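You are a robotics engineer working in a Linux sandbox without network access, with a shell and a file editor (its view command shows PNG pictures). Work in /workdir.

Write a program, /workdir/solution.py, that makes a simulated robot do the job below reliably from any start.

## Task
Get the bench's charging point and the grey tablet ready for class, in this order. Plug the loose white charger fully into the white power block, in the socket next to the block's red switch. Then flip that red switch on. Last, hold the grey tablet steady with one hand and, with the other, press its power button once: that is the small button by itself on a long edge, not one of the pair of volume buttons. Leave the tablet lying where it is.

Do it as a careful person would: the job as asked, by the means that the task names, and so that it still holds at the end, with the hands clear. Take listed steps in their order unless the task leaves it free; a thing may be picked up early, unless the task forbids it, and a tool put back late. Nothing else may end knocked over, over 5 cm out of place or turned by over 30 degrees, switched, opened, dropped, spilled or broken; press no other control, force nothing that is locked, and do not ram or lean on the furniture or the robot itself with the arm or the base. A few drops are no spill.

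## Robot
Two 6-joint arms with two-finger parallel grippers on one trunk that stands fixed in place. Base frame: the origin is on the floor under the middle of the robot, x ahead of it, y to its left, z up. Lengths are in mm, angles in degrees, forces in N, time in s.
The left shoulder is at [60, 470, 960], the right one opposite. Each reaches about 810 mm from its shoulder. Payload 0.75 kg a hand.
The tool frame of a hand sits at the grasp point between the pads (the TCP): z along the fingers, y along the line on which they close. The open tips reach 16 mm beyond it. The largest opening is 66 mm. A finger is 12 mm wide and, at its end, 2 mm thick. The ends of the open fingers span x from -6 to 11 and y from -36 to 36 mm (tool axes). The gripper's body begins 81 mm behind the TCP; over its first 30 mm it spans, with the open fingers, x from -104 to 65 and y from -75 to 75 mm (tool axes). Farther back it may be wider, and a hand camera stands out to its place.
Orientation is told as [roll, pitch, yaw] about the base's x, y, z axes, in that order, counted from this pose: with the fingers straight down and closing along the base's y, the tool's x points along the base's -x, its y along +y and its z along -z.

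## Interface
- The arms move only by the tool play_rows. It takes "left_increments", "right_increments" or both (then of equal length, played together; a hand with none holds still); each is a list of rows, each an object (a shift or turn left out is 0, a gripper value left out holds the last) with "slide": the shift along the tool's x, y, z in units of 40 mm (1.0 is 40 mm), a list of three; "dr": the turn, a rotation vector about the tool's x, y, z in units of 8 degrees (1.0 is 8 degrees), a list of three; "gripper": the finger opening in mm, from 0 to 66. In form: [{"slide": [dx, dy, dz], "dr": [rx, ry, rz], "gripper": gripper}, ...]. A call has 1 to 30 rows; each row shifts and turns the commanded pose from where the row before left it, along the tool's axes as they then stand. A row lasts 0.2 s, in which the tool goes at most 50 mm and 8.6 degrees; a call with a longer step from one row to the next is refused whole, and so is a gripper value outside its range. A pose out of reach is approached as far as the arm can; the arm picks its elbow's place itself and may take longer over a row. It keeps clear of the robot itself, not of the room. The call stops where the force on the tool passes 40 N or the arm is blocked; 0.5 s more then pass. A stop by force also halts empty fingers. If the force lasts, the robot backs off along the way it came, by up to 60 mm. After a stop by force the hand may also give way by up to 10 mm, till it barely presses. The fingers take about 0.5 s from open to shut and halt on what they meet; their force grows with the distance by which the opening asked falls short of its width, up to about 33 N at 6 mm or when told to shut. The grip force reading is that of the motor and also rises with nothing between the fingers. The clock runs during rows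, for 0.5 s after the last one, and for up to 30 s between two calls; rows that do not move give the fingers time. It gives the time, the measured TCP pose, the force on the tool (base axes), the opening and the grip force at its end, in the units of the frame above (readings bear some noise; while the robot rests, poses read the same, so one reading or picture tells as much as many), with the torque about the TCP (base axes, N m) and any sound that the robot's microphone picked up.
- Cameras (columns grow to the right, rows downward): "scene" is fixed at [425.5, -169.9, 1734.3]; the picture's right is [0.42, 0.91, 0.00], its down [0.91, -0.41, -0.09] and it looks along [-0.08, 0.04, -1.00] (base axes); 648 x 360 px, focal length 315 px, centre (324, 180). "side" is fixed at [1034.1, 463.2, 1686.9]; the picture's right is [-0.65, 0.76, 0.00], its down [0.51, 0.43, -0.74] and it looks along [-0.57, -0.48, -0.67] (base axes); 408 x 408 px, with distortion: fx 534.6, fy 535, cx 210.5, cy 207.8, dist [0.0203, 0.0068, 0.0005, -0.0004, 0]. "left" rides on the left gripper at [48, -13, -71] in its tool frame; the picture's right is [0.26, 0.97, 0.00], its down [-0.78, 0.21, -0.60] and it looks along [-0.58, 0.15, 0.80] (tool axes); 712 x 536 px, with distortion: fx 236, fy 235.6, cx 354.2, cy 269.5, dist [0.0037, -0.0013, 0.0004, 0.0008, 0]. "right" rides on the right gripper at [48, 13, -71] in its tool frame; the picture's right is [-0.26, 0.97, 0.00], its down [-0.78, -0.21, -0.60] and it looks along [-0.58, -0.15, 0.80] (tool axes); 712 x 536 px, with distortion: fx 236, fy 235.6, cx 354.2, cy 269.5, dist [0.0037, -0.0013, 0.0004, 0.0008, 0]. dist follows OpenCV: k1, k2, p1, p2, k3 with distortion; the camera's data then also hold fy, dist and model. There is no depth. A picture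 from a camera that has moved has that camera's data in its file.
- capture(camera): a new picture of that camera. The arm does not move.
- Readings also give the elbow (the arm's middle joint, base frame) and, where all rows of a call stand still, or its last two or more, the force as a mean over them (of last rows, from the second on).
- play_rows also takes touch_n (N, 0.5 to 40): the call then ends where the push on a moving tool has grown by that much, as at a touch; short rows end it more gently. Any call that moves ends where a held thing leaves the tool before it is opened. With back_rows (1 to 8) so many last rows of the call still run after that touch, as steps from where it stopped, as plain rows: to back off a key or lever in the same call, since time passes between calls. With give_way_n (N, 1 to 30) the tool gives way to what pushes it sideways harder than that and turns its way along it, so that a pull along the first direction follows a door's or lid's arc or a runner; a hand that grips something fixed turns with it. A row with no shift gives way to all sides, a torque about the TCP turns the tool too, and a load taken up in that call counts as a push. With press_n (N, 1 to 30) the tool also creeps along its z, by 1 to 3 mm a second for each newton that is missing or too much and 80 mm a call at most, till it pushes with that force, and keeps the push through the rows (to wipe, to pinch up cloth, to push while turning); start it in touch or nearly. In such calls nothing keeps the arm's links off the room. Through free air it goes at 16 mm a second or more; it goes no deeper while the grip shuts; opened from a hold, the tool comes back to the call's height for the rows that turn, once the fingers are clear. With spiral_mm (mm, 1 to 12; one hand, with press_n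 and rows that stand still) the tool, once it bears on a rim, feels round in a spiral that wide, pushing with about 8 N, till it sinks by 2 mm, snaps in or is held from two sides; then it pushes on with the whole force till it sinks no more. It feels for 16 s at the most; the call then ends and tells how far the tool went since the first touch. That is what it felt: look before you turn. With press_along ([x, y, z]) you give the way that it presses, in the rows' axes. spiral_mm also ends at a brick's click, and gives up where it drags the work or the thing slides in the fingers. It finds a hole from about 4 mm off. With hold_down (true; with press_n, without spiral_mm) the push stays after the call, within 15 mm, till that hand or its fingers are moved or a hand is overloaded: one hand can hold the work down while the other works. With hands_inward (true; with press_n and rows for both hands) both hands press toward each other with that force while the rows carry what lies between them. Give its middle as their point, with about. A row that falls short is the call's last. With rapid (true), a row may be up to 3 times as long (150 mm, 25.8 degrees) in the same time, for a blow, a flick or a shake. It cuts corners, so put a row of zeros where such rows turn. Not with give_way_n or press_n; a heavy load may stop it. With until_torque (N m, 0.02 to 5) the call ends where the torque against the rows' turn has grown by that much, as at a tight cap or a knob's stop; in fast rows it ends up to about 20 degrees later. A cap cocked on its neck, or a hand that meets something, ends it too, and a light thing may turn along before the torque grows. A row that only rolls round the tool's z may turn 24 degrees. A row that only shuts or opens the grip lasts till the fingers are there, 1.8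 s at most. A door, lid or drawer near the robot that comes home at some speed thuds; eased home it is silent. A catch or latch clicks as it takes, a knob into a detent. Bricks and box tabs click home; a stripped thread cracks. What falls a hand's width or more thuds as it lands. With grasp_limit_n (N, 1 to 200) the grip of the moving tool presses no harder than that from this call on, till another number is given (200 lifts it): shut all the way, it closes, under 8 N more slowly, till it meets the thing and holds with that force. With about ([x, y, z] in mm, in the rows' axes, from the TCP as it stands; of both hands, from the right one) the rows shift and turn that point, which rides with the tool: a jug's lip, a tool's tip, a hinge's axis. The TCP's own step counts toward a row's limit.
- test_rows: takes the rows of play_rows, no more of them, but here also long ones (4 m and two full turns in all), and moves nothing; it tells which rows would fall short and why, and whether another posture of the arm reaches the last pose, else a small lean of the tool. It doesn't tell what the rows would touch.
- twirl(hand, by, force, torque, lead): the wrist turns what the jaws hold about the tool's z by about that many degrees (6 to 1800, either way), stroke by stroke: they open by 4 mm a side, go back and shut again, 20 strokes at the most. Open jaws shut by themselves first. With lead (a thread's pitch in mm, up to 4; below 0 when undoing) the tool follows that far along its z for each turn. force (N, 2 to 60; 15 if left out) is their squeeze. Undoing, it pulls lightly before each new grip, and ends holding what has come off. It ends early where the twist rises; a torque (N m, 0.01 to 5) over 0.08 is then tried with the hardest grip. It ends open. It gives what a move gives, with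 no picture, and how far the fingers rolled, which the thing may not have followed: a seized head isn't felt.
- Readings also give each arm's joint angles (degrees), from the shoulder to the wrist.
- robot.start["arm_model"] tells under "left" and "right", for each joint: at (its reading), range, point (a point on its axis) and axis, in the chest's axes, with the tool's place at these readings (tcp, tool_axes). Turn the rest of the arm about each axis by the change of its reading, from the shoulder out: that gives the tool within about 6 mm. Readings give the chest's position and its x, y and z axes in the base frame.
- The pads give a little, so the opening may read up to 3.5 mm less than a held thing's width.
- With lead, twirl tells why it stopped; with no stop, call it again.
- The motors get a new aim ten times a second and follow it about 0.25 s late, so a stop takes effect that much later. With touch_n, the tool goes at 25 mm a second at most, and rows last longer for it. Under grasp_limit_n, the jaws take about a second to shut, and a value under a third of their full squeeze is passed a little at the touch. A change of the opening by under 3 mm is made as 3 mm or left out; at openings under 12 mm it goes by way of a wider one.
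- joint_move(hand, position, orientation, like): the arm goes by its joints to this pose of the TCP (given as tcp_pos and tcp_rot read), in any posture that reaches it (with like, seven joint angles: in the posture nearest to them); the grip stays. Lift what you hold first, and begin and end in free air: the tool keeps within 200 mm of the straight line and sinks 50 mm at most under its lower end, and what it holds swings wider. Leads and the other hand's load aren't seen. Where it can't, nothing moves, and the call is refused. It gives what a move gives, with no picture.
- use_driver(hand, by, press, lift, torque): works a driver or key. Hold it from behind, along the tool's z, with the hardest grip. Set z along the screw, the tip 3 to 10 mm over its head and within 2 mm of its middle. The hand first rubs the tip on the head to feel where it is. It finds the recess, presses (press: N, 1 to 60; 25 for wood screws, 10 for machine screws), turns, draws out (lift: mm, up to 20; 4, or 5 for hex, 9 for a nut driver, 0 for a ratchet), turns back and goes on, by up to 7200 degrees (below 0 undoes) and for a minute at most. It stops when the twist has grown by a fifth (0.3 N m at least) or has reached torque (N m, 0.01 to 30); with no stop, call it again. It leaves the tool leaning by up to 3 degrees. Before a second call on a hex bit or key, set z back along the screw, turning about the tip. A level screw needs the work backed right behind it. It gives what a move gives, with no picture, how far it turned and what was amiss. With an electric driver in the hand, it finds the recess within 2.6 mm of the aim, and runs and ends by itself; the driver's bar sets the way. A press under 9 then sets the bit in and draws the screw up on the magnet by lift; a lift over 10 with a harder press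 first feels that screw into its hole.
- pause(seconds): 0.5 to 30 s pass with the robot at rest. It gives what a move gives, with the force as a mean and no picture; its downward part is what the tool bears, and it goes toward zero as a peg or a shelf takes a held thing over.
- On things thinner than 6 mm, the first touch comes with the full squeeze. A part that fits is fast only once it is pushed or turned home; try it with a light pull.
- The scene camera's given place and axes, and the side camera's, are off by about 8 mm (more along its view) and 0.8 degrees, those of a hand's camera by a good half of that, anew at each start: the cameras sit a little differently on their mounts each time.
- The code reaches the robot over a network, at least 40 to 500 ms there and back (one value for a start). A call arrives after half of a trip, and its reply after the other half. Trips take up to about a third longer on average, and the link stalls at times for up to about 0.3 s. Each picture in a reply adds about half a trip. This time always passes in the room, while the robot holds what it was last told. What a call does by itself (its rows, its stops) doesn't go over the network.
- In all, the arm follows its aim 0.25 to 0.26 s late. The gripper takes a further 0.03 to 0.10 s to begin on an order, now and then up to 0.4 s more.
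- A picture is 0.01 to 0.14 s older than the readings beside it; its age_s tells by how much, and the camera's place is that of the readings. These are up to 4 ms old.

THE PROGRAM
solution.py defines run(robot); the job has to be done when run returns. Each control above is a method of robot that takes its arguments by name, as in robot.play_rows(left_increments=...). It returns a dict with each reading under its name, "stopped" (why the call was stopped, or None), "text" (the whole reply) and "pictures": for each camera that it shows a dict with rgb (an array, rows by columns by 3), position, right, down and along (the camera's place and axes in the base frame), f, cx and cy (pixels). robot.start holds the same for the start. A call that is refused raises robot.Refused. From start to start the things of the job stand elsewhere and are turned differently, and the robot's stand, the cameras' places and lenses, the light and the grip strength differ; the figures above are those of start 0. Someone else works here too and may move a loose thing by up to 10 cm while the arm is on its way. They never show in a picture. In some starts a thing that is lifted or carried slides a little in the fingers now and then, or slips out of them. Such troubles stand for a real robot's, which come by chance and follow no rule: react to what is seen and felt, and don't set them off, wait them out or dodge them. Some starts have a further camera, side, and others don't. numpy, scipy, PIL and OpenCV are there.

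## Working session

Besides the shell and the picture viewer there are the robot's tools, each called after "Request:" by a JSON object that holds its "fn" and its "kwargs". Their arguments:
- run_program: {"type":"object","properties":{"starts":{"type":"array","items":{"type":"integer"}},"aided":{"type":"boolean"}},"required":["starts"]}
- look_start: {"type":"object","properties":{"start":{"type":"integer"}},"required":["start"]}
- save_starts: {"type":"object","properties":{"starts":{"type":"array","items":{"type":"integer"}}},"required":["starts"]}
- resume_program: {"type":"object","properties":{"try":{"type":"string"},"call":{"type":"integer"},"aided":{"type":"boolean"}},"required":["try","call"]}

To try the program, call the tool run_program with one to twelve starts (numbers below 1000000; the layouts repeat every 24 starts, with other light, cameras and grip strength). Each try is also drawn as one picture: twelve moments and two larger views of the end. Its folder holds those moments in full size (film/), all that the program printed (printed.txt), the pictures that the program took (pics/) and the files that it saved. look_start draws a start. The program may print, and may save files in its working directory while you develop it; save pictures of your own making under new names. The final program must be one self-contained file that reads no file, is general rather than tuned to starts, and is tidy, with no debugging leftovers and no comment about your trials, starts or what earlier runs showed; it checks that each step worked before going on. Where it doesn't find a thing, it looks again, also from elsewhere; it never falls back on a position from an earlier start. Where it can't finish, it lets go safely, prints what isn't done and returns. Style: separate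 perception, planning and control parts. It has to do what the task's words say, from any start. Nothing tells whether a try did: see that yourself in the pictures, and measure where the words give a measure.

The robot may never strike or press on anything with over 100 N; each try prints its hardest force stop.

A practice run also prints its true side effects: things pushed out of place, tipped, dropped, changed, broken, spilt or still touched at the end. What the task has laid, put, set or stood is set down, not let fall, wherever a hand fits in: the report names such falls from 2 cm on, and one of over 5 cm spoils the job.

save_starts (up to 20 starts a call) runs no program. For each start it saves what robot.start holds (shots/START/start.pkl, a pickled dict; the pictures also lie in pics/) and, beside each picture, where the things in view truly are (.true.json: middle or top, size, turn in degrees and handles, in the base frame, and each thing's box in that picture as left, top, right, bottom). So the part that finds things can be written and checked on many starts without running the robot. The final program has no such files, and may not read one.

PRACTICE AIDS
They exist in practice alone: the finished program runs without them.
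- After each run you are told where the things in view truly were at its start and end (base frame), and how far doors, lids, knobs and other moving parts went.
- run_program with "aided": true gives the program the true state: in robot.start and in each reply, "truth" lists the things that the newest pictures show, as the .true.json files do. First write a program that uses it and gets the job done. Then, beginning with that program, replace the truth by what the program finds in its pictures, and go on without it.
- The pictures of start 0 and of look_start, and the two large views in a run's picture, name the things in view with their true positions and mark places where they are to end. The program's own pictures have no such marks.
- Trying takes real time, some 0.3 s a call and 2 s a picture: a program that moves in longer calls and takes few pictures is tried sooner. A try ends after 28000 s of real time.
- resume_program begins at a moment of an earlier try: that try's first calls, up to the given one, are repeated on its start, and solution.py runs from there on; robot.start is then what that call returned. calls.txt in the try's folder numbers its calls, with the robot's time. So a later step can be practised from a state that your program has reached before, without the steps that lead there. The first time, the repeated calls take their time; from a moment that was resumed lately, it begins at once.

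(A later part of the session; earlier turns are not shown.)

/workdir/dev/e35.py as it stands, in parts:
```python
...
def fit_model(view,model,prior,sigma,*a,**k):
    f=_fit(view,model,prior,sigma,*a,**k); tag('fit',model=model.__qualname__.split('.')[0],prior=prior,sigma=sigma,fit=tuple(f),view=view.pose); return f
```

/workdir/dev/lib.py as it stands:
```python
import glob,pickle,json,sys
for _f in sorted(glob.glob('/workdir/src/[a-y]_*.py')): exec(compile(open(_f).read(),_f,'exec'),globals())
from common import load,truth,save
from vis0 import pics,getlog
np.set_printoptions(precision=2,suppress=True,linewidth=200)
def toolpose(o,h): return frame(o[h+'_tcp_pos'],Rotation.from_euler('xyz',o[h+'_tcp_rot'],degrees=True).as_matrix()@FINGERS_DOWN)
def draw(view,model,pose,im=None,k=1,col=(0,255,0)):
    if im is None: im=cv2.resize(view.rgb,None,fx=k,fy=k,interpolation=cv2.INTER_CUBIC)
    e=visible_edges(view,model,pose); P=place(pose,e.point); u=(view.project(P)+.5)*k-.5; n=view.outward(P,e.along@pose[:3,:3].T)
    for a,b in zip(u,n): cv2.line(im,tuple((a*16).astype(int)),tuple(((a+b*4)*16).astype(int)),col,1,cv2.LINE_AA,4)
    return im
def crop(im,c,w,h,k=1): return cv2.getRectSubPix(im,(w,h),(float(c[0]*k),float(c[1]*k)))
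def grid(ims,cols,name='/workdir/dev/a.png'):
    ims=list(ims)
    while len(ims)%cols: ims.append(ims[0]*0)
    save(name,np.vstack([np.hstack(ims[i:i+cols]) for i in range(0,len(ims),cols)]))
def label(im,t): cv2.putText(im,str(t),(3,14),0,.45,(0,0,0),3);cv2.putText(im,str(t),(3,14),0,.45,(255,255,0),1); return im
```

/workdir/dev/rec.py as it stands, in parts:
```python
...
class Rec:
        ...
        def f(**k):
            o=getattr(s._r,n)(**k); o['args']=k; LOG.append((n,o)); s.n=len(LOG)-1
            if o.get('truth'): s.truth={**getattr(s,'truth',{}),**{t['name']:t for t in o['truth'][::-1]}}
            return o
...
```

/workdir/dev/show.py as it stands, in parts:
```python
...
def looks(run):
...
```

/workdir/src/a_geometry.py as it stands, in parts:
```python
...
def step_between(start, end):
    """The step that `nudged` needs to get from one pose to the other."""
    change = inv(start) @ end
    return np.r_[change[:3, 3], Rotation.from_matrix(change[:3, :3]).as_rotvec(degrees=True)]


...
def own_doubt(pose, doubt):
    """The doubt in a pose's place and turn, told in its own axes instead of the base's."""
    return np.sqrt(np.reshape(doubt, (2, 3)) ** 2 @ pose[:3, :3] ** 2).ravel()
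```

```bash
cd /workdir; cat src/b_view.py src/c_models.py src/d_find.py
```

```text
# ======================================================================================
# Perception: pictures, and fitting a model's edges to them
# ======================================================================================

# An edge point has a place, a direction (the inside lies to its left), a look and a weight.
Edges = namedtuple("Edges", "point along look weight")
Fit = namedtuple("Fit", "pose support seen spread")

# Looks: how (lightness, warmth, redness) inside differ from outside, scaled to a clear edge.
DARKER, LIGHTER, REDDER, COOLER, ANY, LINE = range(6)
CONTRAST = np.array([[-5, 0, 0], [5, 0, 0], [0, 0, 6], [0, -8, 0], [8, 14, 0], [-25, 0, 0]], np.float32)


def joined(parts):
    return Edges(*(np.concatenate(column) for column in zip(*parts)))


def segment(start, end, look, count, weight=1.0):
    start, end = np.asarray(start, float), np.asarray(end, float)
    share = (np.arange(count)[:, None] + 0.5) / count
    return Edges(start + share * (end - start), np.tile(unit(end - start), (count, 1)),
                 np.full(count, look), np.full(count, weight))


def circle(centre, radius, look, count, weight=1.0):
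    angle = np.arange(count) * 2 * np.pi / count
    outward = np.c_[np.cos(angle), np.sin(angle), np.zeros(count)]
    return Edges(centre + radius * outward, np.cross(Z, outward), np.full(count, look), np.full(count, weight))


def only(edges, kept):
    return Edges(*(column[kept] for column in edges))


def corners(half):
    return np.array(list(product((-1, 1), repeat=3))) * half


def outline(centres, radius, eye, look, count, weight=1.0):
    """The outline of the convex body that equal balls span, as seen from a point."""
    ahead = unit(centres.mean(0) - eye)
    right = unit(np.cross(ahead, np.eye(3)[np.abs(ahead).argmin()]))
    down = np.cross(ahead, right)
    rays = unit(centres - eye)[:, None]
    sine = np.minimum(radius / norm(centres - eye, axis=1), 0.99)[:, None, None]
    angle = np.arange(32)[:, None] * np.pi / 16
    sideways = unit(np.cross(rays, np.cos(angle) * right + np.sin(angle) * down))
    rim = (centres[:, None] + radius * (np.sqrt(1 - sine ** 2) * sideways - sine * rays) - eye).reshape(-1, 3)
    ring = ConvexHull(rim @ np.c_[right, -down] / np.maximum(rim @ ahead, 1.0)[:, None]).vertices
    rim = rim[np.r_[ring, ring[0]]]
    way = np.r_[0, np.cumsum(norm(np.diff(unit(rim), axis=0), axis=1))]
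    stations = (np.arange(count) + 0.5) / count * way[-1]
    spread = np.c_[rim, np.ones(len(rim))] / norm(rim, axis=1)[:, None]
    blend = np.column_stack([np.interp(stations, way, column) for column in spread.T])
    along = unit(np.diff(rim, axis=0))[np.searchsorted(way, stations) - 1]
    return Edges(eye + blend[:, :3] / blend[:, 3:], along, np.full(count, look), np.full(count, weight))


def solid(points):
    """The faces of the convex body with these corners."""
    return np.unique(ConvexHull(points).equations.round(6), axis=0)


def hidden(points, eye, faces):
    """Which points lie in or behind a convex body."""
    slope = (points - eye) @ faces[:, :3].T
    crossing = -(faces[:, :3] @ eye + faces[:, 3]) / np.where(slope == 0, 1e-9, slope)
    return np.where(slope < 0, crossing, 0).max(-1) < np.minimum(np.where(slope >= 0, crossing, 1).min(-1), 1)


class View:
    """A picture with its camera's pose and the convex bodies that block its sight."""

    def __init__(self, picture, pose=None, blockers=()):
        axes = np.column_stack([picture["right"], picture["down"], picture["along"]])
        self.pose = frame(picture["position"], Rotation.from_matrix(axes).as_matrix()) if pose is None else pose
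        self.focal = np.array([picture["f"], picture.get("fy", picture["f"])])
        self.centre = np.array([picture["cx"], picture["cy"]]) - 0.5
        self.distortion = picture.get("dist", np.zeros(5))
        self.blockers = list(blockers)
        self.rgb = np.asarray(picture["rgb"])
        red, green, blue = np.log(self.rgb.astype(np.float32) + 12).transpose(2, 0, 1)
        self.channels = np.dstack([(red + green + blue) / 3, red - blue, red - green])
        self.blurred = {}

    @property
    def eye(self):
        return self.pose[:3, 3]

    def project(self, points):
        local = (points - self.eye) @ self.pose[:3, :3]
        depth = np.maximum(local[..., 2], 1e-3)
        x, y = local[..., 0] / depth, local[..., 1] / depth
        k1, k2, p1, p2, k3 = self.distortion
        r = np.minimum(x * x + y * y, 4.0)
        gain = 1 + r * (k1 + r * (k2 + r * k3))
        bent = np.stack([x * gain + 2 * p1 * x * y + p2 * (r + 2 * x * x),
                         y * gain + 2 * p2 * x * y + p1 * (r + 2 * y * y)], -1)
        return np.clip(bent * self.focal + self.centre, -1e4, 1e4)

    def sees(self, points, border=3):
        """Which points are inside the picture with no blocker before them."""
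        pixels = self.project(points)
        seen = ((pixels >= border) & (pixels < np.array(self.rgb.shape[1::-1]) - border)).all(-1)
        for faces in self.blockers:
            seen &= ~hidden(points, self.eye, faces)
        return seen

    def sample(self, pixels, blur=0.7):
        if blur not in self.blurred:
            self.blurred[blur] = cv2.GaussianBlur(self.channels, (0, 0), blur)
        grid = pixels.reshape(-1, *pixels.shape[-2:]).astype(np.float32)
        values = cv2.remap(self.blurred[blur], grid, None, cv2.INTER_LINEAR, borderMode=cv2.BORDER_REPLICATE)
        return values.reshape(*pixels.shape[:-1], 3)

    def outward(self, points, along):
        direction = unit(self.project(points + 0.1 * along) - self.project(points))
        return np.stack([-direction[..., 1], direction[..., 0]], -1)

    def edge_strength(self, pixels, outward, look, scale):
        """How clearly each pixel (rows of edge points) shows its edge: 1 and more is clear."""
        blur, gain, line = 0.7 * scale, CONTRAST[look], look == LINE
        offset = outward * np.where(line, 2.0 * scale, 1.2 * scale)[:, None]
        inside, outside = self.sample(pixels - offset, blur), self.sample(pixels + offset, blur)
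        step = (inside - outside) * gain
        strength = step.sum(-1)
        if (look == ANY).any():
            shading = (self.sample(pixels - 3 * offset, blur) - self.sample(pixels + 3 * offset, blur)) * gain
            size = np.sqrt((step * step).sum(-1)) + 1e-6
            sharp = np.clip(1.5 * size - 0.5 * (shading * step).sum(-1) / size, 0, size)
            strength = np.where(look == ANY, sharp, strength)
        if line.any():
            dip = ((self.sample(pixels, blur) - (inside + outside) / 2) * gain).sum(-1)
            strength = np.where(line, scale * (dip - 0.3 * np.abs(step[..., 0])), strength)
        return strength


def visible_edges(view, model, pose):
    edges = model(place(inv(pose), view.eye))
    return only(edges, view.sees(place(pose, edges.point)))


def edge_slopes(view, edges, prior, step):
    """The edges' pixels and normals at a step from the prior, and how they move with that step."""
    pose = nudged(prior, step)
    points = place(pose, edges.point)
    pixels, outward = view.project(points), view.outward(points, edges.along @ pose[:3, :3].T)
    moved = view.project(np.array([place(nudged(prior, step + 0.01 * axis), edges.point) for axis in np.eye(6)]))
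    return pixels, outward, ((moved - pixels) * outward).sum(-1).T / 0.01


def rate_steps(view, edges, outward, prior, steps, sigma, scale):
    """How well each step from the prior explains the picture, less a price for straying."""
    turns = Rotation.from_rotvec(steps[:, 3:], degrees=True).as_matrix()
    points = place(prior, edges.point @ turns.transpose(0, 2, 1) + steps[:, None, :3])
    strength = np.tanh(view.edge_strength(view.project(points), outward, edges.look, scale))
    return strength @ edges.weight / edges.weight.sum() - 0.004 * ((steps / sigma) ** 2).sum(1)


def search_steps(view, model, prior, sigma, scales):
    """Coarse-to-fine random search; gives a few distinct steps from the prior that explain many edges."""
    random = np.random.default_rng(0)
    steps = np.vstack([np.zeros(6), random.normal(size=(2499, 6)) * sigma * [1, 1, 1, 0.7, 0.7, 0.7]])
    leaders = steps[:1]
    for scale in scales:
        edges = visible_edges(view, model, nudged(prior, leaders[0]))
        if len(edges.point) < 8:
            break
        _, outward, slopes = edge_slopes(view, edges, prior, leaders[0])
        steps = steps[np.argsort(-rate_steps(view, edges, outward, prior, steps, sigma, scale))]
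        metric = slopes.T @ slopes / len(slopes) / scale ** 2
        leaders = []
        while len(leaders) < 16 and len(steps):
            leaders.append(steps[0])
            steps = steps[np.einsum("ni,ij,nj->n", steps - steps[0], metric, steps - steps[0]) > 0.4]
        leaders = np.array(leaders)
        shape = np.linalg.cholesky(inv(3 * metric + np.diag((0.6 * sigma) ** -2.0)))
        noise = random.normal(size=(60, len(leaders), 6)) @ shape.T * random.uniform(0.3, 1.5, (60, 1, 1))
        steps = np.vstack([leaders, (leaders + noise).reshape(-1, 6)])
    return leaders[:4]


def refine_step(view, model, prior, sigma, step):
    """Pull the model onto the nearest edges; gives the fit and its rating."""
    for reach in (4, 3, 2, 2, 1.5):
        edges = visible_edges(view, model, nudged(prior, step))
        if len(edges.point) < 8:
            return Fit(prior, 0.0, 0, sigma), -1.0
        pixels, outward, slopes = edge_slopes(view, edges, prior, step)
        offsets = np.arange(-reach - 1, reach + 1.01, 0.2)
        strength = view.edge_strength(pixels + offsets[:, None, None] * outward, outward, edges.look, 1.0)
        peak = (strength[1:-1] >= strength[:-2]) & (strength[1:-1] >= strength[2:])
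        merit = np.where(peak, np.tanh(strength[1:-1] / 2), 0) * np.exp(-(offsets[1:-1, None] / reach) ** 2)
        pick = merit.argmax(0) + 1
        miss = offsets[pick]
        clear = np.clip(strength[pick, np.arange(len(pick))] * 2 - 0.3, 0, 1) * (merit.max(0) > 0)
        change = np.zeros(6)
        for tolerance in (reach, reach / 2, reach / 3, reach / 3):
            weight = edges.weight * clear / (1 + ((miss - slopes @ change) / tolerance) ** 2) ** 2
            knowledge = slopes.T @ (slopes * weight[:, None]) + np.diag(sigma ** -2.0)
            change = np.linalg.solve(knowledge, slopes.T @ (weight * miss) - step / sigma ** 2)
        step = step + change
    support = float(clear * (np.abs(miss - slopes @ change) < 1.2) @ edges.weight / edges.weight.sum())
    fit = Fit(nudged(prior, step), support, len(miss), np.sqrt(np.diag(inv(knowledge))))
    return fit, support - 0.004 * ((step / sigma) ** 2).sum()


def fit_model(view, model, prior, sigma, scales=(5, 4, 3, 2, 1.5, 1.5)):
    """The pose near the prior (sigma: its doubt, in its own axes) at which the model fits the view.

    The model gives its edges for an eye point in its own frame.
    """
    sigma = np.asarray(sigma, float)
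    starts = [np.zeros(6), *search_steps(view, model, prior, sigma, scales)]
    return max((refine_step(view, model, prior, sigma, step) for step in starts), key=lambda pair: pair[1])[0]


# ======================================================================================
# Perception: the shapes of the things
# ======================================================================================

# Power block: the origin is on the face of the socket next to the switch, x leads away from the switch.
BLOCK_HEIGHT, BLOCK_MIDDLE, BLOCK_HALF = 51.0, np.array([10.0, 0.0, -25.0]), np.array([130.0, 48.0, 25.0])
SOCKET_PITCH, PLATE_HALF, RING_RADIUS, HOLE_RADIUS, PIN_OFFSET = 90.0, 41.0, 25.0, 2.6, 9.5
ROCKER_PIVOT, ROCKER_HALF, ROCKER_TILT = np.array([-80.0, 5.0, -9.0]), np.array([15.0, 10.0, 7.0]), 12.0

# Charger: the origin is the middle of its body, the pins point along -z and the lead along -x.
CHARGER_HALF, CHARGER_ROUNDING, PIN_LENGTH, PIN_RADIUS = np.array([22.0, 15.0, 22.0]), 4.0, 19.0, 2.0
PIN_TIPS, LEAD_ROOT = np.array([0.0, 0.0, -CHARGER_HALF[2] - PIN_LENGTH]), np.array([-22.0, 0.0, 5.0])
SEATED_HEIGHT = 23.5
# The ways in which it can rest: on its pins, on its narrow side, on a broad side, and on its top.
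STANDING, ON_NARROW, ON_BROAD, ON_TOP = np.eye(3), turn(Y, 90), turn(X, -90), turn(X, 180)
# Its lead may also prop it up between a narrow and a broad side.
PROPPED = ON_NARROW @ turn(Z, 45), ON_NARROW @ turn(Z, -45)

# Tablet: the origin is the middle of its screen, x runs along its long edges. It rests on a hump in
# the middle of its back, on which it spins easily; a push near an edge tips it until the rim rests too.
TABLET_HALF, TABLET_ROUNDING, TABLET_HEIGHT, RIM_DEPTH = np.array([106.5, 69.0]), 8.5, 10.0, 7.2
SCREEN_HALF, BUTTON_HALF, BUTTON_DEPTH = np.array([97.0, 61.0]), np.array([7.0, 1.0, 1.2]), 3.0
HUMP_EDGE, TIPPING_ANGLE = np.array([0.0, 31.0, -TABLET_HEIGHT]), 4.4


def block_distance(block, points):
    return norm(np.maximum(np.abs(place(inv(block), points) - BLOCK_MIDDLE) - BLOCK_HALF, 0), axis=-1)


def underside(charger):
    """The height of the charger's lowest point."""
    return place(charger, [*corners(CHARGER_HALF), PIN_TIPS])[:, 2].min()


def resting(way, spot, yaw):
    """The charger's pose when it rests on a spot in one of its ways."""
    charger = frame(rotation=turn(Z, yaw) @ way)
    return shifted(charger, spot - underside(charger) * Z)


def tipped(tablet, angle=TIPPING_ANGLE):
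    """The tablet tipped toward its +y edge."""
    return tablet @ frame(HUMP_EDGE, turn(X, -angle)) @ frame(-HUMP_EDGE)


def rectangle(centre, half, look, spacing, inset=0.0, weight=1.0):
    """The four level edges round a centre, each shortened at both ends by the inset."""
    ring = centre + np.array([[-1, -1, 0], [1, -1, 0], [1, 1, 0], [-1, 1, 0]]) * np.r_[half, 0]
    parts = []
    for start, end in zip(ring, np.roll(ring, -1, 0)):
        trim = inset * unit(end - start)
        parts.append(segment(start + trim, end - trim, look, int(norm(end - start) / spacing), weight))
    return parts


def rocker_model(tilt):
    centres = place(frame(ROCKER_PIVOT, turn(Y, tilt)), corners(ROCKER_HALF - 1))

    def model(eye):
        edges = outline(centres, 1.0, eye, REDDER, 30)
        return only(edges, edges.point[:, 2] > ROCKER_PIVOT[2])
    return model


def block_model(tilt=-ROCKER_TILT):
    parts, rocker = [], rocker_model(tilt)
    for centre in (np.zeros(3), SOCKET_PITCH * X):
        parts.append(circle(centre, RING_RADIUS, LINE, 40))
        parts += [circle(centre + side * PIN_OFFSET * Y, HOLE_RADIUS, DARKER, 10, 2.0) for side in (-1, 1)]
    return lambda eye: joined(parts + [rocker(eye)])


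def charger_model(eye):
    parts = [outline(corners(CHARGER_HALF - CHARGER_ROUNDING), CHARGER_ROUNDING, eye, ANY, 120)]
    body = solid(corners(CHARGER_HALF - 0.5))
    for side in (-1, 1):
        centres = np.array([PIN_TIPS + PIN_RADIUS * Z, -CHARGER_HALF * Z]) + side * PIN_OFFSET * X
        pin = outline(centres, PIN_RADIUS, eye, ANY, 36, 1.5)
        parts.append(only(pin, ~hidden(pin.point, eye, body)))
    return joined(parts)


def tablet_model(eye):
    arc = circle(np.zeros(3), TABLET_ROUNDING - 1.5, ANY, 12).point
    core = corners(np.r_[TABLET_HALF - TABLET_ROUNDING, RIM_DEPTH / 2 - 1.5]) - RIM_DEPTH / 2 * Z
    rim = (core[:, None] + arc)[(core[:, None, :2] * arc[:, :2]).min(-1) > -1e-6]
    return joined(rectangle(np.zeros(3), SCREEN_HALF, DARKER, 6.0, 3.0) + [outline(rim, 1.5, eye, COOLER, 90, 0.7)])


def button_model(along):
    centres = np.array([along, -TABLET_HALF[1] - 0.6, -BUTTON_DEPTH]) + corners(BUTTON_HALF - 0.3)
    return lambda eye: outline(centres, 0.3, eye, LIGHTER, 30, 2.0)


def together(*models):
    return lambda eye: joined([model(eye) for model in models])


# Finger: its outline from the tip back, in the tool's axes and for an opening of zero.
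FINGER_TIP = np.array([[8.4, 0.3, 16.8], [-1.8, 0.15, 16.8]])
FINGER_SLOPES = np.array([[0.21, 0.415, -1.0], [-0.333, 0.084, -1.0]])


def finger_model(opening):
    parts = []
    for side in (1, -1):
        tip = FINGER_TIP + opening / 2 * Y
        ends = np.array([tip[0] + 40 * FINGER_SLOPES[0], tip[0], tip[1], tip[1] + 40 * FINGER_SLOPES[1]])
        ends = (ends * [1, side, 1])[::side]
        parts += [segment(a, b, DARKER, count) for a, b, count in zip(ends, ends[1:], (16, 5, 16))]
    edges = joined(parts)
    return lambda eye: edges


def finger_solids(tool, opening):
    """Bodies slightly larger than the two fingers."""
    points = [(x, y, 18.0) for x in (-3.5, 10.0) for y in (-0.5, 2.0)]
    points += [(x, y, -50.0) for x in (-26.0, 25.0) for y in (4.0, 32.0)]
    return [solid(place(tool, (np.array(points) + opening / 2 * Y) * [1, side, 1])) for side in (1, -1)]


def charger_solid(charger):
    return solid(place(charger, corners(CHARGER_HALF + 1.5)))


# ======================================================================================
# Perception: spotting the things in a wide view
# ======================================================================================

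BENCH = 705.0
BENCH_AREA = np.array([[140.0, -560.0], [860.0, 760.0]])
MAP_CELL = 2.5


class Map:
    """A view drawn onto a level plane: lightness, warmth and redness against those of the bench's wood."""

    def __init__(self, view, height):
        self.height = height
        x, y = (np.arange(low, high, MAP_CELL) for low, high in BENCH_AREA.T)
        points = np.dstack([*np.meshgrid(x, y), np.full((len(y), len(x)), height)])
        self.known = view.sees(points) & (unit(view.eye - points)[..., 2] > 0.45)
        colours = view.sample(view.project(points), 0.5)
        seen = colours[self.known] if self.known.any() else colours[0]
        low, high = np.percentile(seen[:, 1], [60, 90])
        self.light, self.warm, self.red = (colours - np.median(seen[(seen[:, 1] >= low) & (seen[:, 1] <= high)], 0)
                                           ).transpose(2, 0, 1)

    def turned(self, layer, yaw):
        """Running sums of the layer and of its known cells on a grid turned by the yaw, and the map onto it."""
        size = int(np.hypot(*layer.shape))
        warp = cv2.getRotationMatrix2D((layer.shape[1] / 2, layer.shape[0] / 2), yaw, 1.0)
        warp[:, 2] += size / 2 - np.array(layer.shape[::-1]) / 2
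        known = self.known.astype(np.float32)
        sums = cv2.integral(cv2.warpAffine(np.dstack([layer * known, known]), warp, (size, size)), sdepth=cv2.CV_32F)
        return sums, warp

    def spots(self, layer, inside, beside, yaws, floor, mask=None):
        """Level poses, best first, at which all inside boxes exceed all boxes beside them in a layer."""
        found = []
        rows, columns = np.nonzero(self.known if mask is None else mask & self.known)
        cells = np.c_[columns, rows, np.ones(len(rows))]
        for yaw in yaws if len(cells) else ():
            sums, warp = self.turned(layer, yaw)
            at = (cells @ warp.T).round().astype(int)

            def means(boxes):
                for box in boxes:
                    first, last = (np.clip(at + np.round(np.array(corner) / MAP_CELL).astype(int), 0, len(sums) - 1)
                                   for corner in (box[:2], box[2:]))
                    total = (sums[last[:, 1], last[:, 0]] + sums[first[:, 1], first[:, 0]]
                             - sums[last[:, 1], first[:, 0]] - sums[first[:, 1], last[:, 0]])
                    yield total[:, 0] / np.maximum(total[:, 1], 1), total[:, 1] / np.maximum((last - first).prod(1), 1)

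            within = [np.where(share > 0.4, mean, 0) for mean, share in means(inside)]
            around = [np.where(share > 0.3, mean, 0.3) for mean, share in means(beside)]
            score = (np.min(within, 0) + np.mean(within, 0) - np.max(around, 0) - np.mean(around, 0)) / 2
            found += [(score[i], yaw, *(BENCH_AREA[0] + MAP_CELL * cells[i, :2])) for i in np.argsort(-score)[:60]]
        poses = []
        for score, yaw, x, y in sorted(found, reverse=True):
            if score > floor and all(norm(pose[:2, 3] - [x, y]) > 60 for pose in poses):
                poses.append(frame([x, y, self.height], turn(Z, yaw)))
        return poses[:5]

    @property
    def bare(self):
        """How surely each cell shows no wood, from 0 to 1."""
        return np.clip(-self.warm / 0.3, 0, 1)

    @property
    def white(self):
        return self.bare * np.clip(0.7 + self.light / 0.3, 0, 1)


def free_room(view, points):
    """How far the bench is seen to be bare wood round each point."""
    top = Map(view, BENCH)
    room = cv2.distanceTransform(((top.bare < 0.3) & top.known).astype(np.uint8), cv2.DIST_L2, 5) * MAP_CELL
    cells = np.clip((points[:, :2] - BENCH_AREA[0]) / MAP_CELL, 0, np.array(room.shape[::-1]) - 1).astype(int)
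    return room[cells[:, 1], cells[:, 0]]


def margins(half_x, half_y, inner, outer):
    """The four boxes along the sides of a rectangle, between two distances from them."""
    return [(half_x + inner, -half_y, half_x + outer, half_y), (-half_x - outer, -half_y, -half_x - inner, half_y),
            (-half_x, half_y + inner, half_x, half_y + outer), (-half_x, -half_y - outer, half_x, -half_y - inner)]


def spot_block(view):
    """Poses of a long white block with a small red switch at one end."""
    top = Map(view, BENCH + BLOCK_HEIGHT)
    _, _, stats, centres = cv2.connectedComponentsWithStats((top.red > 0.4).astype(np.uint8))
    switch = np.zeros_like(top.known)
    for area, (column, row) in zip(stats[:, cv2.CC_STAT_AREA] * MAP_CELL ** 2, centres):
        if 200 < area < 1500:
            switch[round(row), round(column)] = True
    inside = [(-20, -35, 20, -18), (-20, 16, 20, 28), (45, -45, 190, -5), (45, -5, 190, 35)]
    beside = [(-20, -78, 190, -58), (-20, 48, 190, 68), (-100, -35, -60, 25)]
    found = top.spots(top.white, inside, beside, range(0, 360, 3), 0.15, switch)
    return [pose @ frame(-ROCKER_PIVOT * [1, 1, 0]) for pose in found]


def spot_tablet(view):
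    """Poses of a tablet that is neither of the wood's colour nor blue."""
    top = Map(view, BENCH + TABLET_HEIGHT)
    grey = top.bare * np.clip(1 + (top.warm + 0.65) / 0.1, -1, 1)
    every_other = np.zeros_like(top.known)
    every_other[::2, ::2] = grey[::2, ::2] > 0.3
    return top.spots(grey, margins(*TABLET_HALF - 4, -14, 0), margins(*TABLET_HALF, 5, 18), range(0, 180, 5), 0.2,
                     every_other)


def spot_charger(view):
    """Poses of a white lump of the charger's size."""
    top = Map(view, BENCH + 55)
    core = cv2.blur(top.white, (7, 7)) > 0.35
    inside = [(-18, -11, 0, 0), (0, -11, 18, 0), (-18, 0, 0, 11), (0, 0, 18, 11)]
    return top.spots(top.white, inside, margins(22, 15, 8, 18), range(0, 180, 15), 0.2, core)


# ======================================================================================
# Perception: measuring the things from near by
# ======================================================================================

def measure_block(view, rough):
    fit = fit_model(view, block_model(), rough, [10, 10, 8, 4, 4, 4])
    return fit if fit.support > 0.65 and fit.seen > 90 else None


def measure_tablet(view, rough):
    fit = fit_model(view, tablet_model, rough, [10, 10, 6, 3, 3, 4])
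    return fit if fit.support > 0.6 and fit.seen > 110 else None


def fit_resting(view, spot, ways, doubt):
    """The fit in one of some ways of resting that explains most edges and meets the floor at the spot."""
    guesses = [resting(way, spot, yaw) for way in ways for yaw in range(0, 180 if abs(way[2, 2]) > 0.5 else 360, 45)]
    return max((fit_model(view, charger_model, guess, own_doubt(guess, doubt)) for guess in guesses),
               key=lambda fit: (fit.support - 0.5) * fit.seen - 0.1 * (underside(fit.pose) - spot[2]) ** 2)


def measure_charger(view, rough, floor, fallen):
    spot = np.r_[rough[:2, 3], floor]
    if fallen:
        best = fit_resting(view, spot, (STANDING, ON_NARROW, ON_BROAD, ON_TOP), [14, 14, 4, 5, 5, 15])
        if 0.5 < best.support < 0.8:
            propped = fit_resting(view, np.r_[best.pose[:2, 3], floor], PROPPED, [8, 8, 4, 10, 10, 15])
            best = propped if propped.support > best.support + 0.08 else best
    else:
        best = fit_resting(view, spot, [STANDING], [8, 8, 4, 1.5, 1.5, 15])
    # Without pins in sight, the block's own edges can pass for those of a charger on it.
    if best.support < (0.8 if floor > BENCH and best.pose[2, 2] > 0.7 else 0.7) or best.seen < 90:
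        return None
    twins = [best.pose, best.pose @ frame(rotation=turn(Z, 180))]
    return best._replace(pose=max(twins, key=lambda pose: lead_evidence(view, pose) - pose[2, 0]))


def lead_evidence(view, charger):
    """How much paler than its sides the place is where the lead would leave the charger."""
    eye = place(inv(charger), view.eye)
    line = LEAD_ROOT - np.arange(3.0, 20.0)[:, None] * X
    line = line[~hidden(line, eye, solid(corners(CHARGER_HALF)))][:9]
    if len(line) < 3:
        return 0.1
    across = 8 * unit(np.cross(eye - LEAD_ROOT, X))
    middle, left, right = (view.sample(view.project(place(charger, line + side * across))) @ [1, -1, 0]
                           for side in (0, 1, -1))
    return float(np.mean(middle - np.maximum(left, right)) + np.mean(middle - (left + right) / 2))


def find_power_button(view, tablet):
    """Where along the tablet's -y edge a pale button sits by itself, or None."""
    along = np.arange(-95.0, 95.0)
    points = place(tablet, [[(x, -TABLET_HALF[1] - 0.3, z) for x in along] for z in np.arange(-6.0, -0.9, 0.5)])
    seen = view.sees(points).all(0)
    light = view.sample(view.project(points), 0.5)[..., 0]
    pale = cv2.blur(light - median_filter(light, (1, 61), mode="mirror"), (3, 3)).max(0) * seen
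    marks, count = label_runs(pale > max(0.08, 0.45 * np.percentile(pale, 95)))
    runs = [along[marks == mark + 1] for mark in range(count)]
    buttons = np.array([run.mean() for run in runs if 7 <= len(run) <= 22])
    alone = [x for x in buttons if (np.abs(buttons - x) < 40).sum() == 1 and seen[np.abs(along - x) < 32].all()]
    return alone[0] if len(alone) == 1 and len(buttons) >= 3 else None


def screen_is_lit(view, tablet):
    """A screen that is on has strong colours, one that is off is black or mirrors the room."""
    x, y = np.meshgrid(*(np.linspace(-0.9, 0.9, 24) * half for half in SCREEN_HALF))
    points = place(tablet, np.dstack([x, y, 0 * x]))
    points = points[view.sees(points)]
    coloured = view.sample(view.project(points))[:, 1] < -0.6
    note('  screen',len(points),round(coloured.mean(),2),np.percentile(view.sample(view.project(points))[:, 1],[10,50,90])) #D
    return coloured.sum() > max(0.3 * len(points), 10)
```

```bash
cd /workdir/dev; python3 show.py 070_start119 | sed -n 1,70p | cut -c1-100 | awk '{print $1,$2,$3,$4,$5,$6,$7}' | tr '\n' ';' | cut -c1-2500
```

```text
0 right 66.0 [('bloc', 0.92)]  ;1 right 66.0 [('char', 0.42), ('char', 0.87),;2 right 66.0 [('char', 0.9)]  ;3 right 66.0 [('char', 0.78)]  ;4 right 66.0 [('char', 0.7)]  ;5 right 29.2 [('char', 0.72), ('char', 0.72)];6 right 29.2 [('char', 0.74), ('char', 0.73),;7 right 66.0 [('char', 0.78), ('char', 0.76),;8 right 66.0 [('char', 0.69), ('char', 0.44),;9 right 66.0 [('char', 0.79)]  ;10 right 66.0 [('char', 0.79)]  ;11 right 66.0 [('char', 0.77)]  ;12 right 66.0 [('char', 0.8)]  ;13 right 43.2 [('char', 0.74), ('char', 0.61)];14 right 43.2 [('char', 0.7), ('char', 0.51)];15 right 43.2 [('char', 0.6), ('char', 0.51)];16 right 66.0 [('char', 0.69), ('char', 0.51),;17 right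 66.0 [('char', 0.79)]  ;18 right 66.0 [('char', 0.69)]  ;19 right 66.0 [('char', 0.56)]  ;20 right 66.0 [('char', 0.62)]  ;21 right 66.0 [('char', 0.61)]  ;22 right 44.0 [('char', 0.68), ('char', 0.48)];23 right 44.0 [('char', 0.5), ('char', 0.49)];24 right 44.0 [('char', 0.51), ('char', 0.53)];25 right 66.0 [('char', 0.88), ('char', 0.87),;26 right 66.0 [('char', 0.84)]  ;27 right 66.0 [('char', 0.84)]  ;28 right 66.0 [('char', 0.79)]  ;29 right 66.0 [('char', 0.79)]  ;30 right 43.2 [('char', 0.78), ('char', 0.78)];31 right 43.2 [('char', 0.73), ('char', 0.47)];32 right 43.2 [('char', 0.67), ('char', 0.44)];33 right 66.0 [('char', 0.72), ('char', 0.7),;34 right 66.0 [('char', 0.89)]  ;35 right 66.0 [('char', 0.76)]  ;36 right 66.0 [('char', 0.42)]  ;37 right 66.0 [('char', 0.76), ('char', 0.73),;38 right 66.0 [('char', 0.92)]  ;39 right 66.0 [('char', 0.78)]  ;40 right 66.0 [('char', 0.8)]  ;41 right 43.2 [('char', 0.79), ('char', 0.56)];42 right 43.2 [('char', 0.82), ('char', 0.63)];43 right 66.0 [('char', 0.74), ('char', 0.55),;44 right 66.0 [('char', 0.91)]  ;45 right 66.0 [('char', 0.73)]  ;46 right 66.0 [('char', 0.51)]  ;47 right 66.0 [('char', 0.36)]  ;48 right 66.0 [('char', 0.73), ('char', 0.61),;49 right 66.0 [('char', 0.58), ('char', 0.75),;50 right 66.0 [('char', 0.63), ('char', 0.71),;51 right 66.0 [('char', 0.6), ('char', 0.59),;52 right 66.0 [('char', 0.7), ('char', 0.58),;53 right 66.0 [('char', 0.69), ('char', 0.62),;54 right 65.6 [('char', 0.81), ('char', 0.67),;55 right 65.6 [('char', 0.68), ('char', 0.62),;56 right 65.6 [('char', 0.66), ('char', 0.6),;57 right 65.6 [('char', 0.75), ('char', 0.66),;58 right 65.6 [('char', 0.68), ('char', 0.64),;59 right 65.6 [('char', 0.65), ('char', 0.66),;60 right 65.6 [('char', 0.63), ('char', 0.38),;61 right 65.6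 [('char', 0.58), (
```

```bash
cd /workdir/dev; python3 show.py 070_start119 35 36 45 46; ls -t *.png | head -2
```

```text
a.png
b.png
```

View /workdir/dev/a.png

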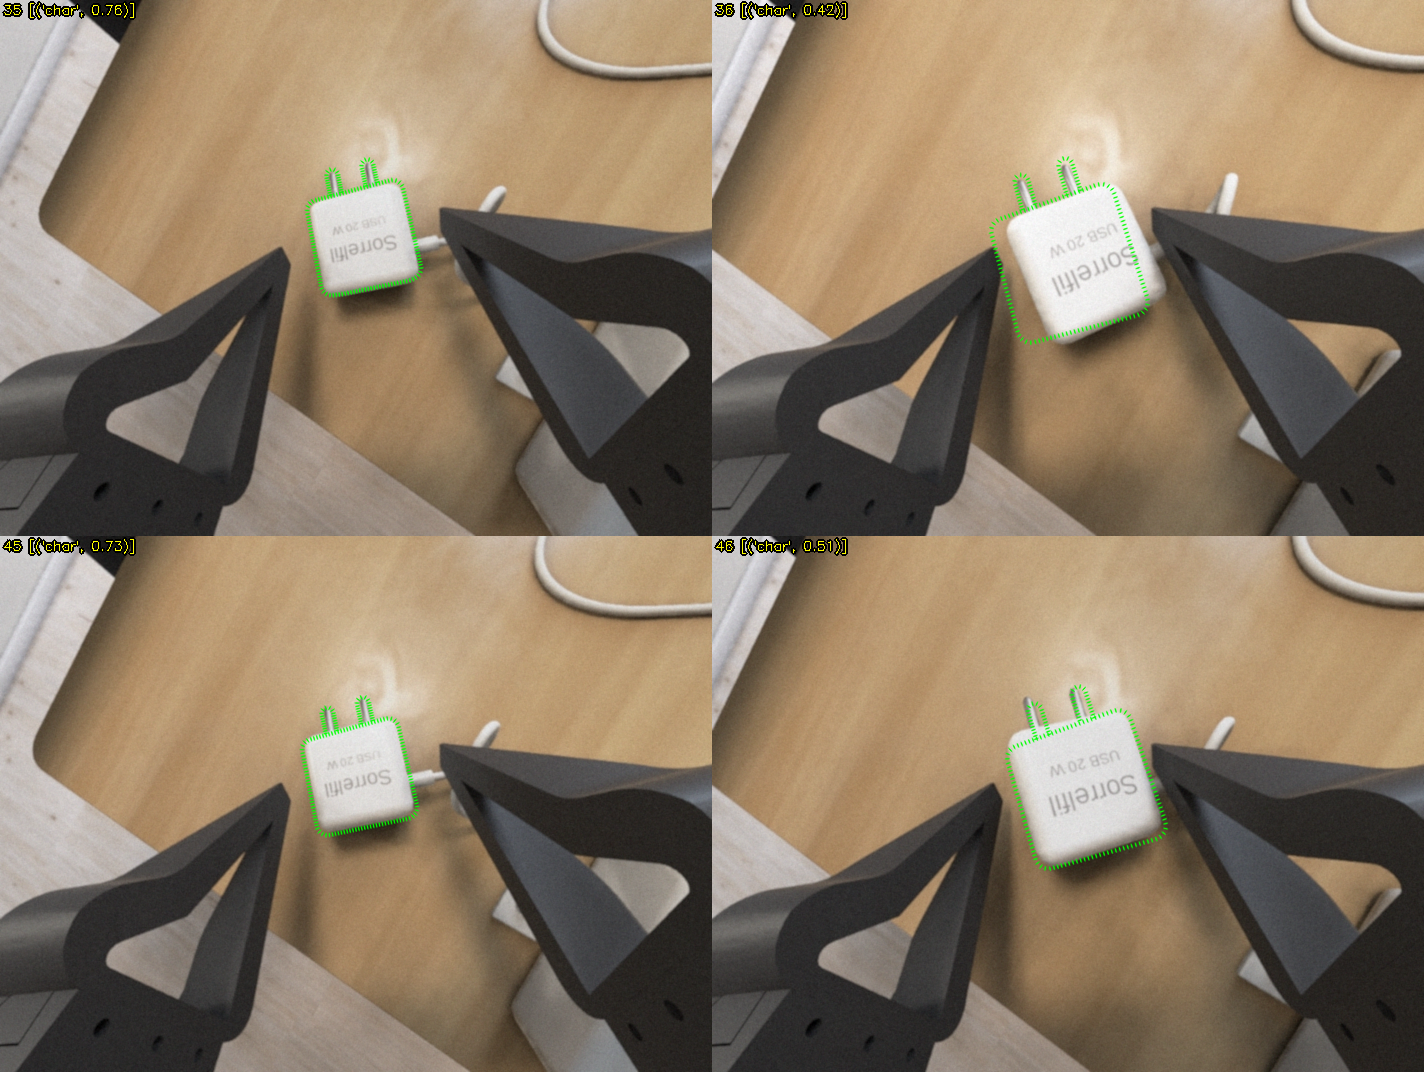

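```bash
cd /workdir/dev; grep -n "def own_doubt" -A8 ../src/a_geometry.py; cat > t60.py <<'E'
from show import *
LK=looks('070_start119')
for i in (19,20,36,46,47,35,45):
    l=LK[i]; f=l['fits'][0]
    w=fit_model(l['view'],charger_model,f['prior'],own_doubt(f['prior'],[5,5,2,2,2,10]))
    print(i,round(f['fit'][1],2),round(w.support,2),step_between(f['prior'],w.pose).round(1),step_between(f['prior'],f['fit'][0]).round(1))
E
python3 t60.py; cat ../src/p_control.py
```

```text
83:def own_doubt(pose, doubt):
84-    """The doubt in a pose's place and turn, told in its own axes instead of the base's."""
85-    return np.sqrt(np.reshape(doubt, (2, 3)) ** 2 @ pose[:3, :3] ** 2).ravel()
19 0.56 0.7 [ 1.3 -0.3 -0.2 -0.5 -2.9 -5.6] [ 1.9 -0.2 -0.4  0.2 -1.6 -2.4]
20 0.62 0.73 [-0.9  0.2  0.  -0.1 -1.7 -4.8] [-0.6  0.9 -0.2 -0.3 -1.  -1.6]
36 0.42 0.57 [ -3.6  -3.3  -0.8   0.6 -14.7  -0.4] [ 2.6 -5.5 -2.4 -0.2 -4.7  0.2]
46 0.51 0.52 [-4.9 -3.  -5.3 -0.8 -7.5 -0.6] [-5.2 -3.4 -5.2 -0.2 -5.  -0.6]
47 0.36 0.77 [ -0.5   4.4  -1.4   2.4 -13.4  -0.6] [ 5.9 -0.   0.6  0.2 -0.5  0.1]
35 0.76 0.77 [-0.3  1.   1.   2.8 -0.9  0.7] [ 0.   1.8 -0.8  0.6 -0.1 -0.5]
45 0.73 0.78 [ 0.4  0.4  0.4  2.6 -0.8  0. ] [ 0.6  0.6  0.9  0.3 -0.1 -0.1]


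# ======================================================================================
# Control
# ======================================================================================

class Trouble(Exception):
    """A step could not be done."""


class Slipped(Trouble):
    """The held thing has left the fingers."""


class Arm:
    """One arm with its gripper and camera."""

    # Friction lets each joint rest this far to either side of its command.
    PLAY = np.array([0.15, 1.2, 0.4, 0.3, 0.35, 0.3])
    # The slack that is left when a stop has set the command to the measured pose.
    SLACK_AFTER_STOP = np.array([0.0, 0.9, 0.0, 0.0, 0.0, 0.0])

    def __init__(self, robot, hand):
        self.robot, self.hand = robot, hand
        self.kinematics = Kinematics(robot.start, hand)
        self.offsets = JointOffsets(self.kinematics)
        self.slack, self.heard = np.zeros(6), []
        self.read(robot.start)
        self.stated_mount = self.mount = inv(self.pose) @ View(robot.start["pictures"][hand]).pose
        self.mount_support = 0.55

    def read(self, reply):
        self.reply = reply
        rotation = Rotation.from_euler("xyz", reply[self.hand + "_tcp_rot"], degrees=True).as_matrix()
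        rough = np.array(reply[self.hand + "_joint angles"])[Kinematics.JOINTS]
        exact = self.kinematics.solve(frame(reply[self.hand + "_tcp_pos"], rotation @ FINGERS_DOWN), rough)
        self.joints = rough if exact is None else exact
        self.force = np.array(reply[self.hand + "_ft_force"])
        self.opening = reply[self.hand + "_width"]
        self.listen(reply)

    def listen(self, reply):
        self.heard += [sound.strip() for sound in (reply.get("heard") or "").split(",") if sound]

    @property
    def pose(self):
        """Where the tool truly is, as far as is known."""
        return self.kinematics.forward(self.joints + self.offsets.values)

    def play(self, rows, **options):
        """Play any number of rows; gives the reason of a stop, or None."""
        for first in range(0, len(rows), 30):
            self.read(self.robot.play_rows(**{self.hand + "_increments": rows[first:first + 30]}, **options))
            if self.reply["stopped"]:
                self.slack = self.SLACK_AFTER_STOP
                if "left the tool" in self.reply["stopped"]:
                    raise Slipped("the held thing left the fingers")
                break
        return self.reply["stopped"]

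    @staticmethod
    def rows_through(poses):
        rows = []
        for start, end in zip(poses, poses[1:]):
            step = step_between(start, end)
            count = int(max(norm(step[:3]) / 45.0, norm(step[3:]) / 8.0)) + 1
            for done in range(count):
                slide = turn(step[3:], -done / count) @ step[:3]
                rows.append({"slide": (slide / count / 40).tolist(), "dr": (step[3:] / count / 8).tolist()})
        return rows

    def follow(self, path, **options):
        """Play a path of joint readings, with the commands leading each joint by its friction."""
        slack = self.slack
        aims = [self.joints + slack]
        for before, after in zip([self.joints] + path, path):
            needed = np.clip(slack + 8 * (after - before), -self.PLAY, self.PLAY)
            if len(path) > 1 and np.abs(needed - slack).max() > 0.8:
                aims.append(before + needed)
            slack = needed
            aims.append(after + slack)
        limits = self.kinematics.limits
        aims = np.clip(aims, limits[:, 0] + 1, limits[:, 1] - 1)
        stopped = self.play(self.rows_through([self.kinematics.forward(aim) for aim in aims]), **options)
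        if not stopped:
            self.slack = np.clip(aims[-1] - self.joints, -self.PLAY, self.PLAY)
        return stopped

    def path_through(self, targets, stride):
        path = [self.joints + self.offsets.values]
        for target in targets:
            stretch = route(self.kinematics, path[-1], target, stride)
            if stretch is None:
                raise Trouble(f"the {self.hand} hand cannot reach {target[:3, 3].round()}")
            path += stretch
        return [joints - self.offsets.values for joints in path[1:]]

    def move(self, *targets, stride=35.0, within=None):
        """Go through some poses; with a tolerance, correct until the readings are that near to the last.

        Gives false where the arm was stopped on its way.
        """
        for _ in range(4):
            if self.follow(self.path_through(targets, stride)):
                return False
            targets = targets[-1:]
            distance, angle = gap(self.pose, targets[0])
            if within is None or (distance < within and angle < max(within, 0.8)):
                break
        return True

    def reach(self, target, **options):
        """Go to a pose through free air, where friction in a stretched arm may still trip a stop."""
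        if not any(self.move(target, **options) for _ in range(3)):
            raise Trouble(f"the {self.hand} arm is blocked")

    def rise(self, height):
        """Go straight up until the tool is at least this high, drawing in where the reach is short."""
        inward = unit((self.kinematics.shoulder - self.pose[:3, 3]) * [1, 1, 0])
        lift = height - self.pose[2, 3]
        for draw in (0, 15, 30, 60) if lift > 3 else ():
            target = shifted(self.pose, lift * Z + draw * inward)
            if draw == 60 or ease(self.kinematics, [target]) > 0:
                return self.reach(target, stride=25.0)

    def travel(self, target, height=BENCH + 130, within=None):
        """Go to a pose, passing over the things on the bench."""
        self.rise(height)
        above = shifted(target, max(height - target[2, 3], 0) * Z)
        if above[2, 3] > target[2, 3] + 3:
            self.reach(above)
        self.reach(target, within=within)

    def bear_down(self, force, seconds, shift=np.zeros(3), wrist=0.65, **options):
        """Creep down until the tool pushes with a force; the first second also shifts it.

        The shoulder and the wrist give, so the command has to swing about both, or the tool would skid.
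        """
        axes, lever = self.pose[:3, :3], self.pose[:3, 3] - self.kinematics.shoulder
        direction = unit(unit(np.cross(np.cross(Z, lever), lever)) + wrist * (axes[2, 2] * axes[:, 2] - Z))
        aim = self.path_through([shifted(self.pose, 5 * direction)], 35.0)[-1]
        slack = np.clip(8 * (aim - self.joints), -self.PLAY, self.PLAY)
        rows = [{"slide": (shift @ axes / 200).tolist()}] * 5 + [{}] * round(seconds * 5 - 5)
        stopped = self.play(rows, press_n=force, press_along=(direction @ axes).tolist(), **options)
        if not stopped:
            self.slack = slack
        return stopped

    def ease_off(self):
        self.bear_down(1.0, 2.4)

    def push_until_snap(self, rocks):
        """Push down, rocking the tool by these shifts until a snap is heard, then a little longer."""
        for shift in [np.zeros(3), *rocks]:
            where=self.pose[:3,3] #D
            stopped = self.bear_down(22.0, 3.0, shift)
            say(self,'push %s moved %s'%(shift,self.pose[:3,3]-where)) #D
            if stopped:
                return
            if "snap" in self.heard:
                break
        if not self.bear_down(22.0, 1.4):
            self.ease_off()

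    def tap(self, start, shift, stride, dwell=1):
        """Push in from a pose and come straight back; gives the sounds heard."""
        self.heard = []
        deepest = shifted(start, shift)
        if self.follow(self.path_through([deepest] * (1 + dwell) + [start], stride)):
            self.move(start, stride=stride)
        return self.heard

    def relax(self):
        """Take the lead out of the commands, so that the joints neither creep nor jump on."""
        if not self.play(self.rows_through([self.kinematics.forward(self.joints + lead) for lead in (self.slack, 0)])):
            self.slack = np.zeros(6)

    def jab(self, turns, steps):
        """Turn the relaxed joints by these multiples of some angles, one a row."""
        return self.play(self.rows_through([self.kinematics.forward(self.joints + step * turns) for step in (0, *steps)]))

    def grip(self, opening):
        if abs(opening - self.opening) > 1:
            self.play([{"gripper": float(opening)}, {}])

    def look(self, calibrate=False):
        """A picture from the hand; with calibrate, the open fingers in it tell where the camera really sits."""
        reply = self.robot.capture(camera=self.hand)
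        self.listen(reply)
        view = View(reply["pictures"][self.hand], self.stated_mount)
        if calibrate and self.opening > OPEN - 1 and self.mount_support < 0.9:
            fit = fit_model(view, finger_model(self.opening), np.eye(4), [4, 4, 5, 0.4, 0.4, 0.4])
            if fit.support > self.mount_support:
                self.mount, self.mount_support = inv(fit.pose) @ self.stated_mount, fit.support
        view.pose, view.blockers = self.pose @ self.mount, finger_solids(self.pose, self.opening)
        return view

    def learn(self, fit, height):
        """Better the joint offsets from a thing just seen standing level; gives its corrected pose."""
        relative = inv(self.pose) @ fit.pose
        self.offsets.learn(self.joints, relative, fit.spread, height)
        return self.pose @ relative

    def park(self):
        """Go to the arm's own side, out of the fixed cameras' sight of the bench."""
        self.travel(frame([330, 0.85 * self.kinematics.shoulder[1], BENCH + 270], hand_axes(0)))
```

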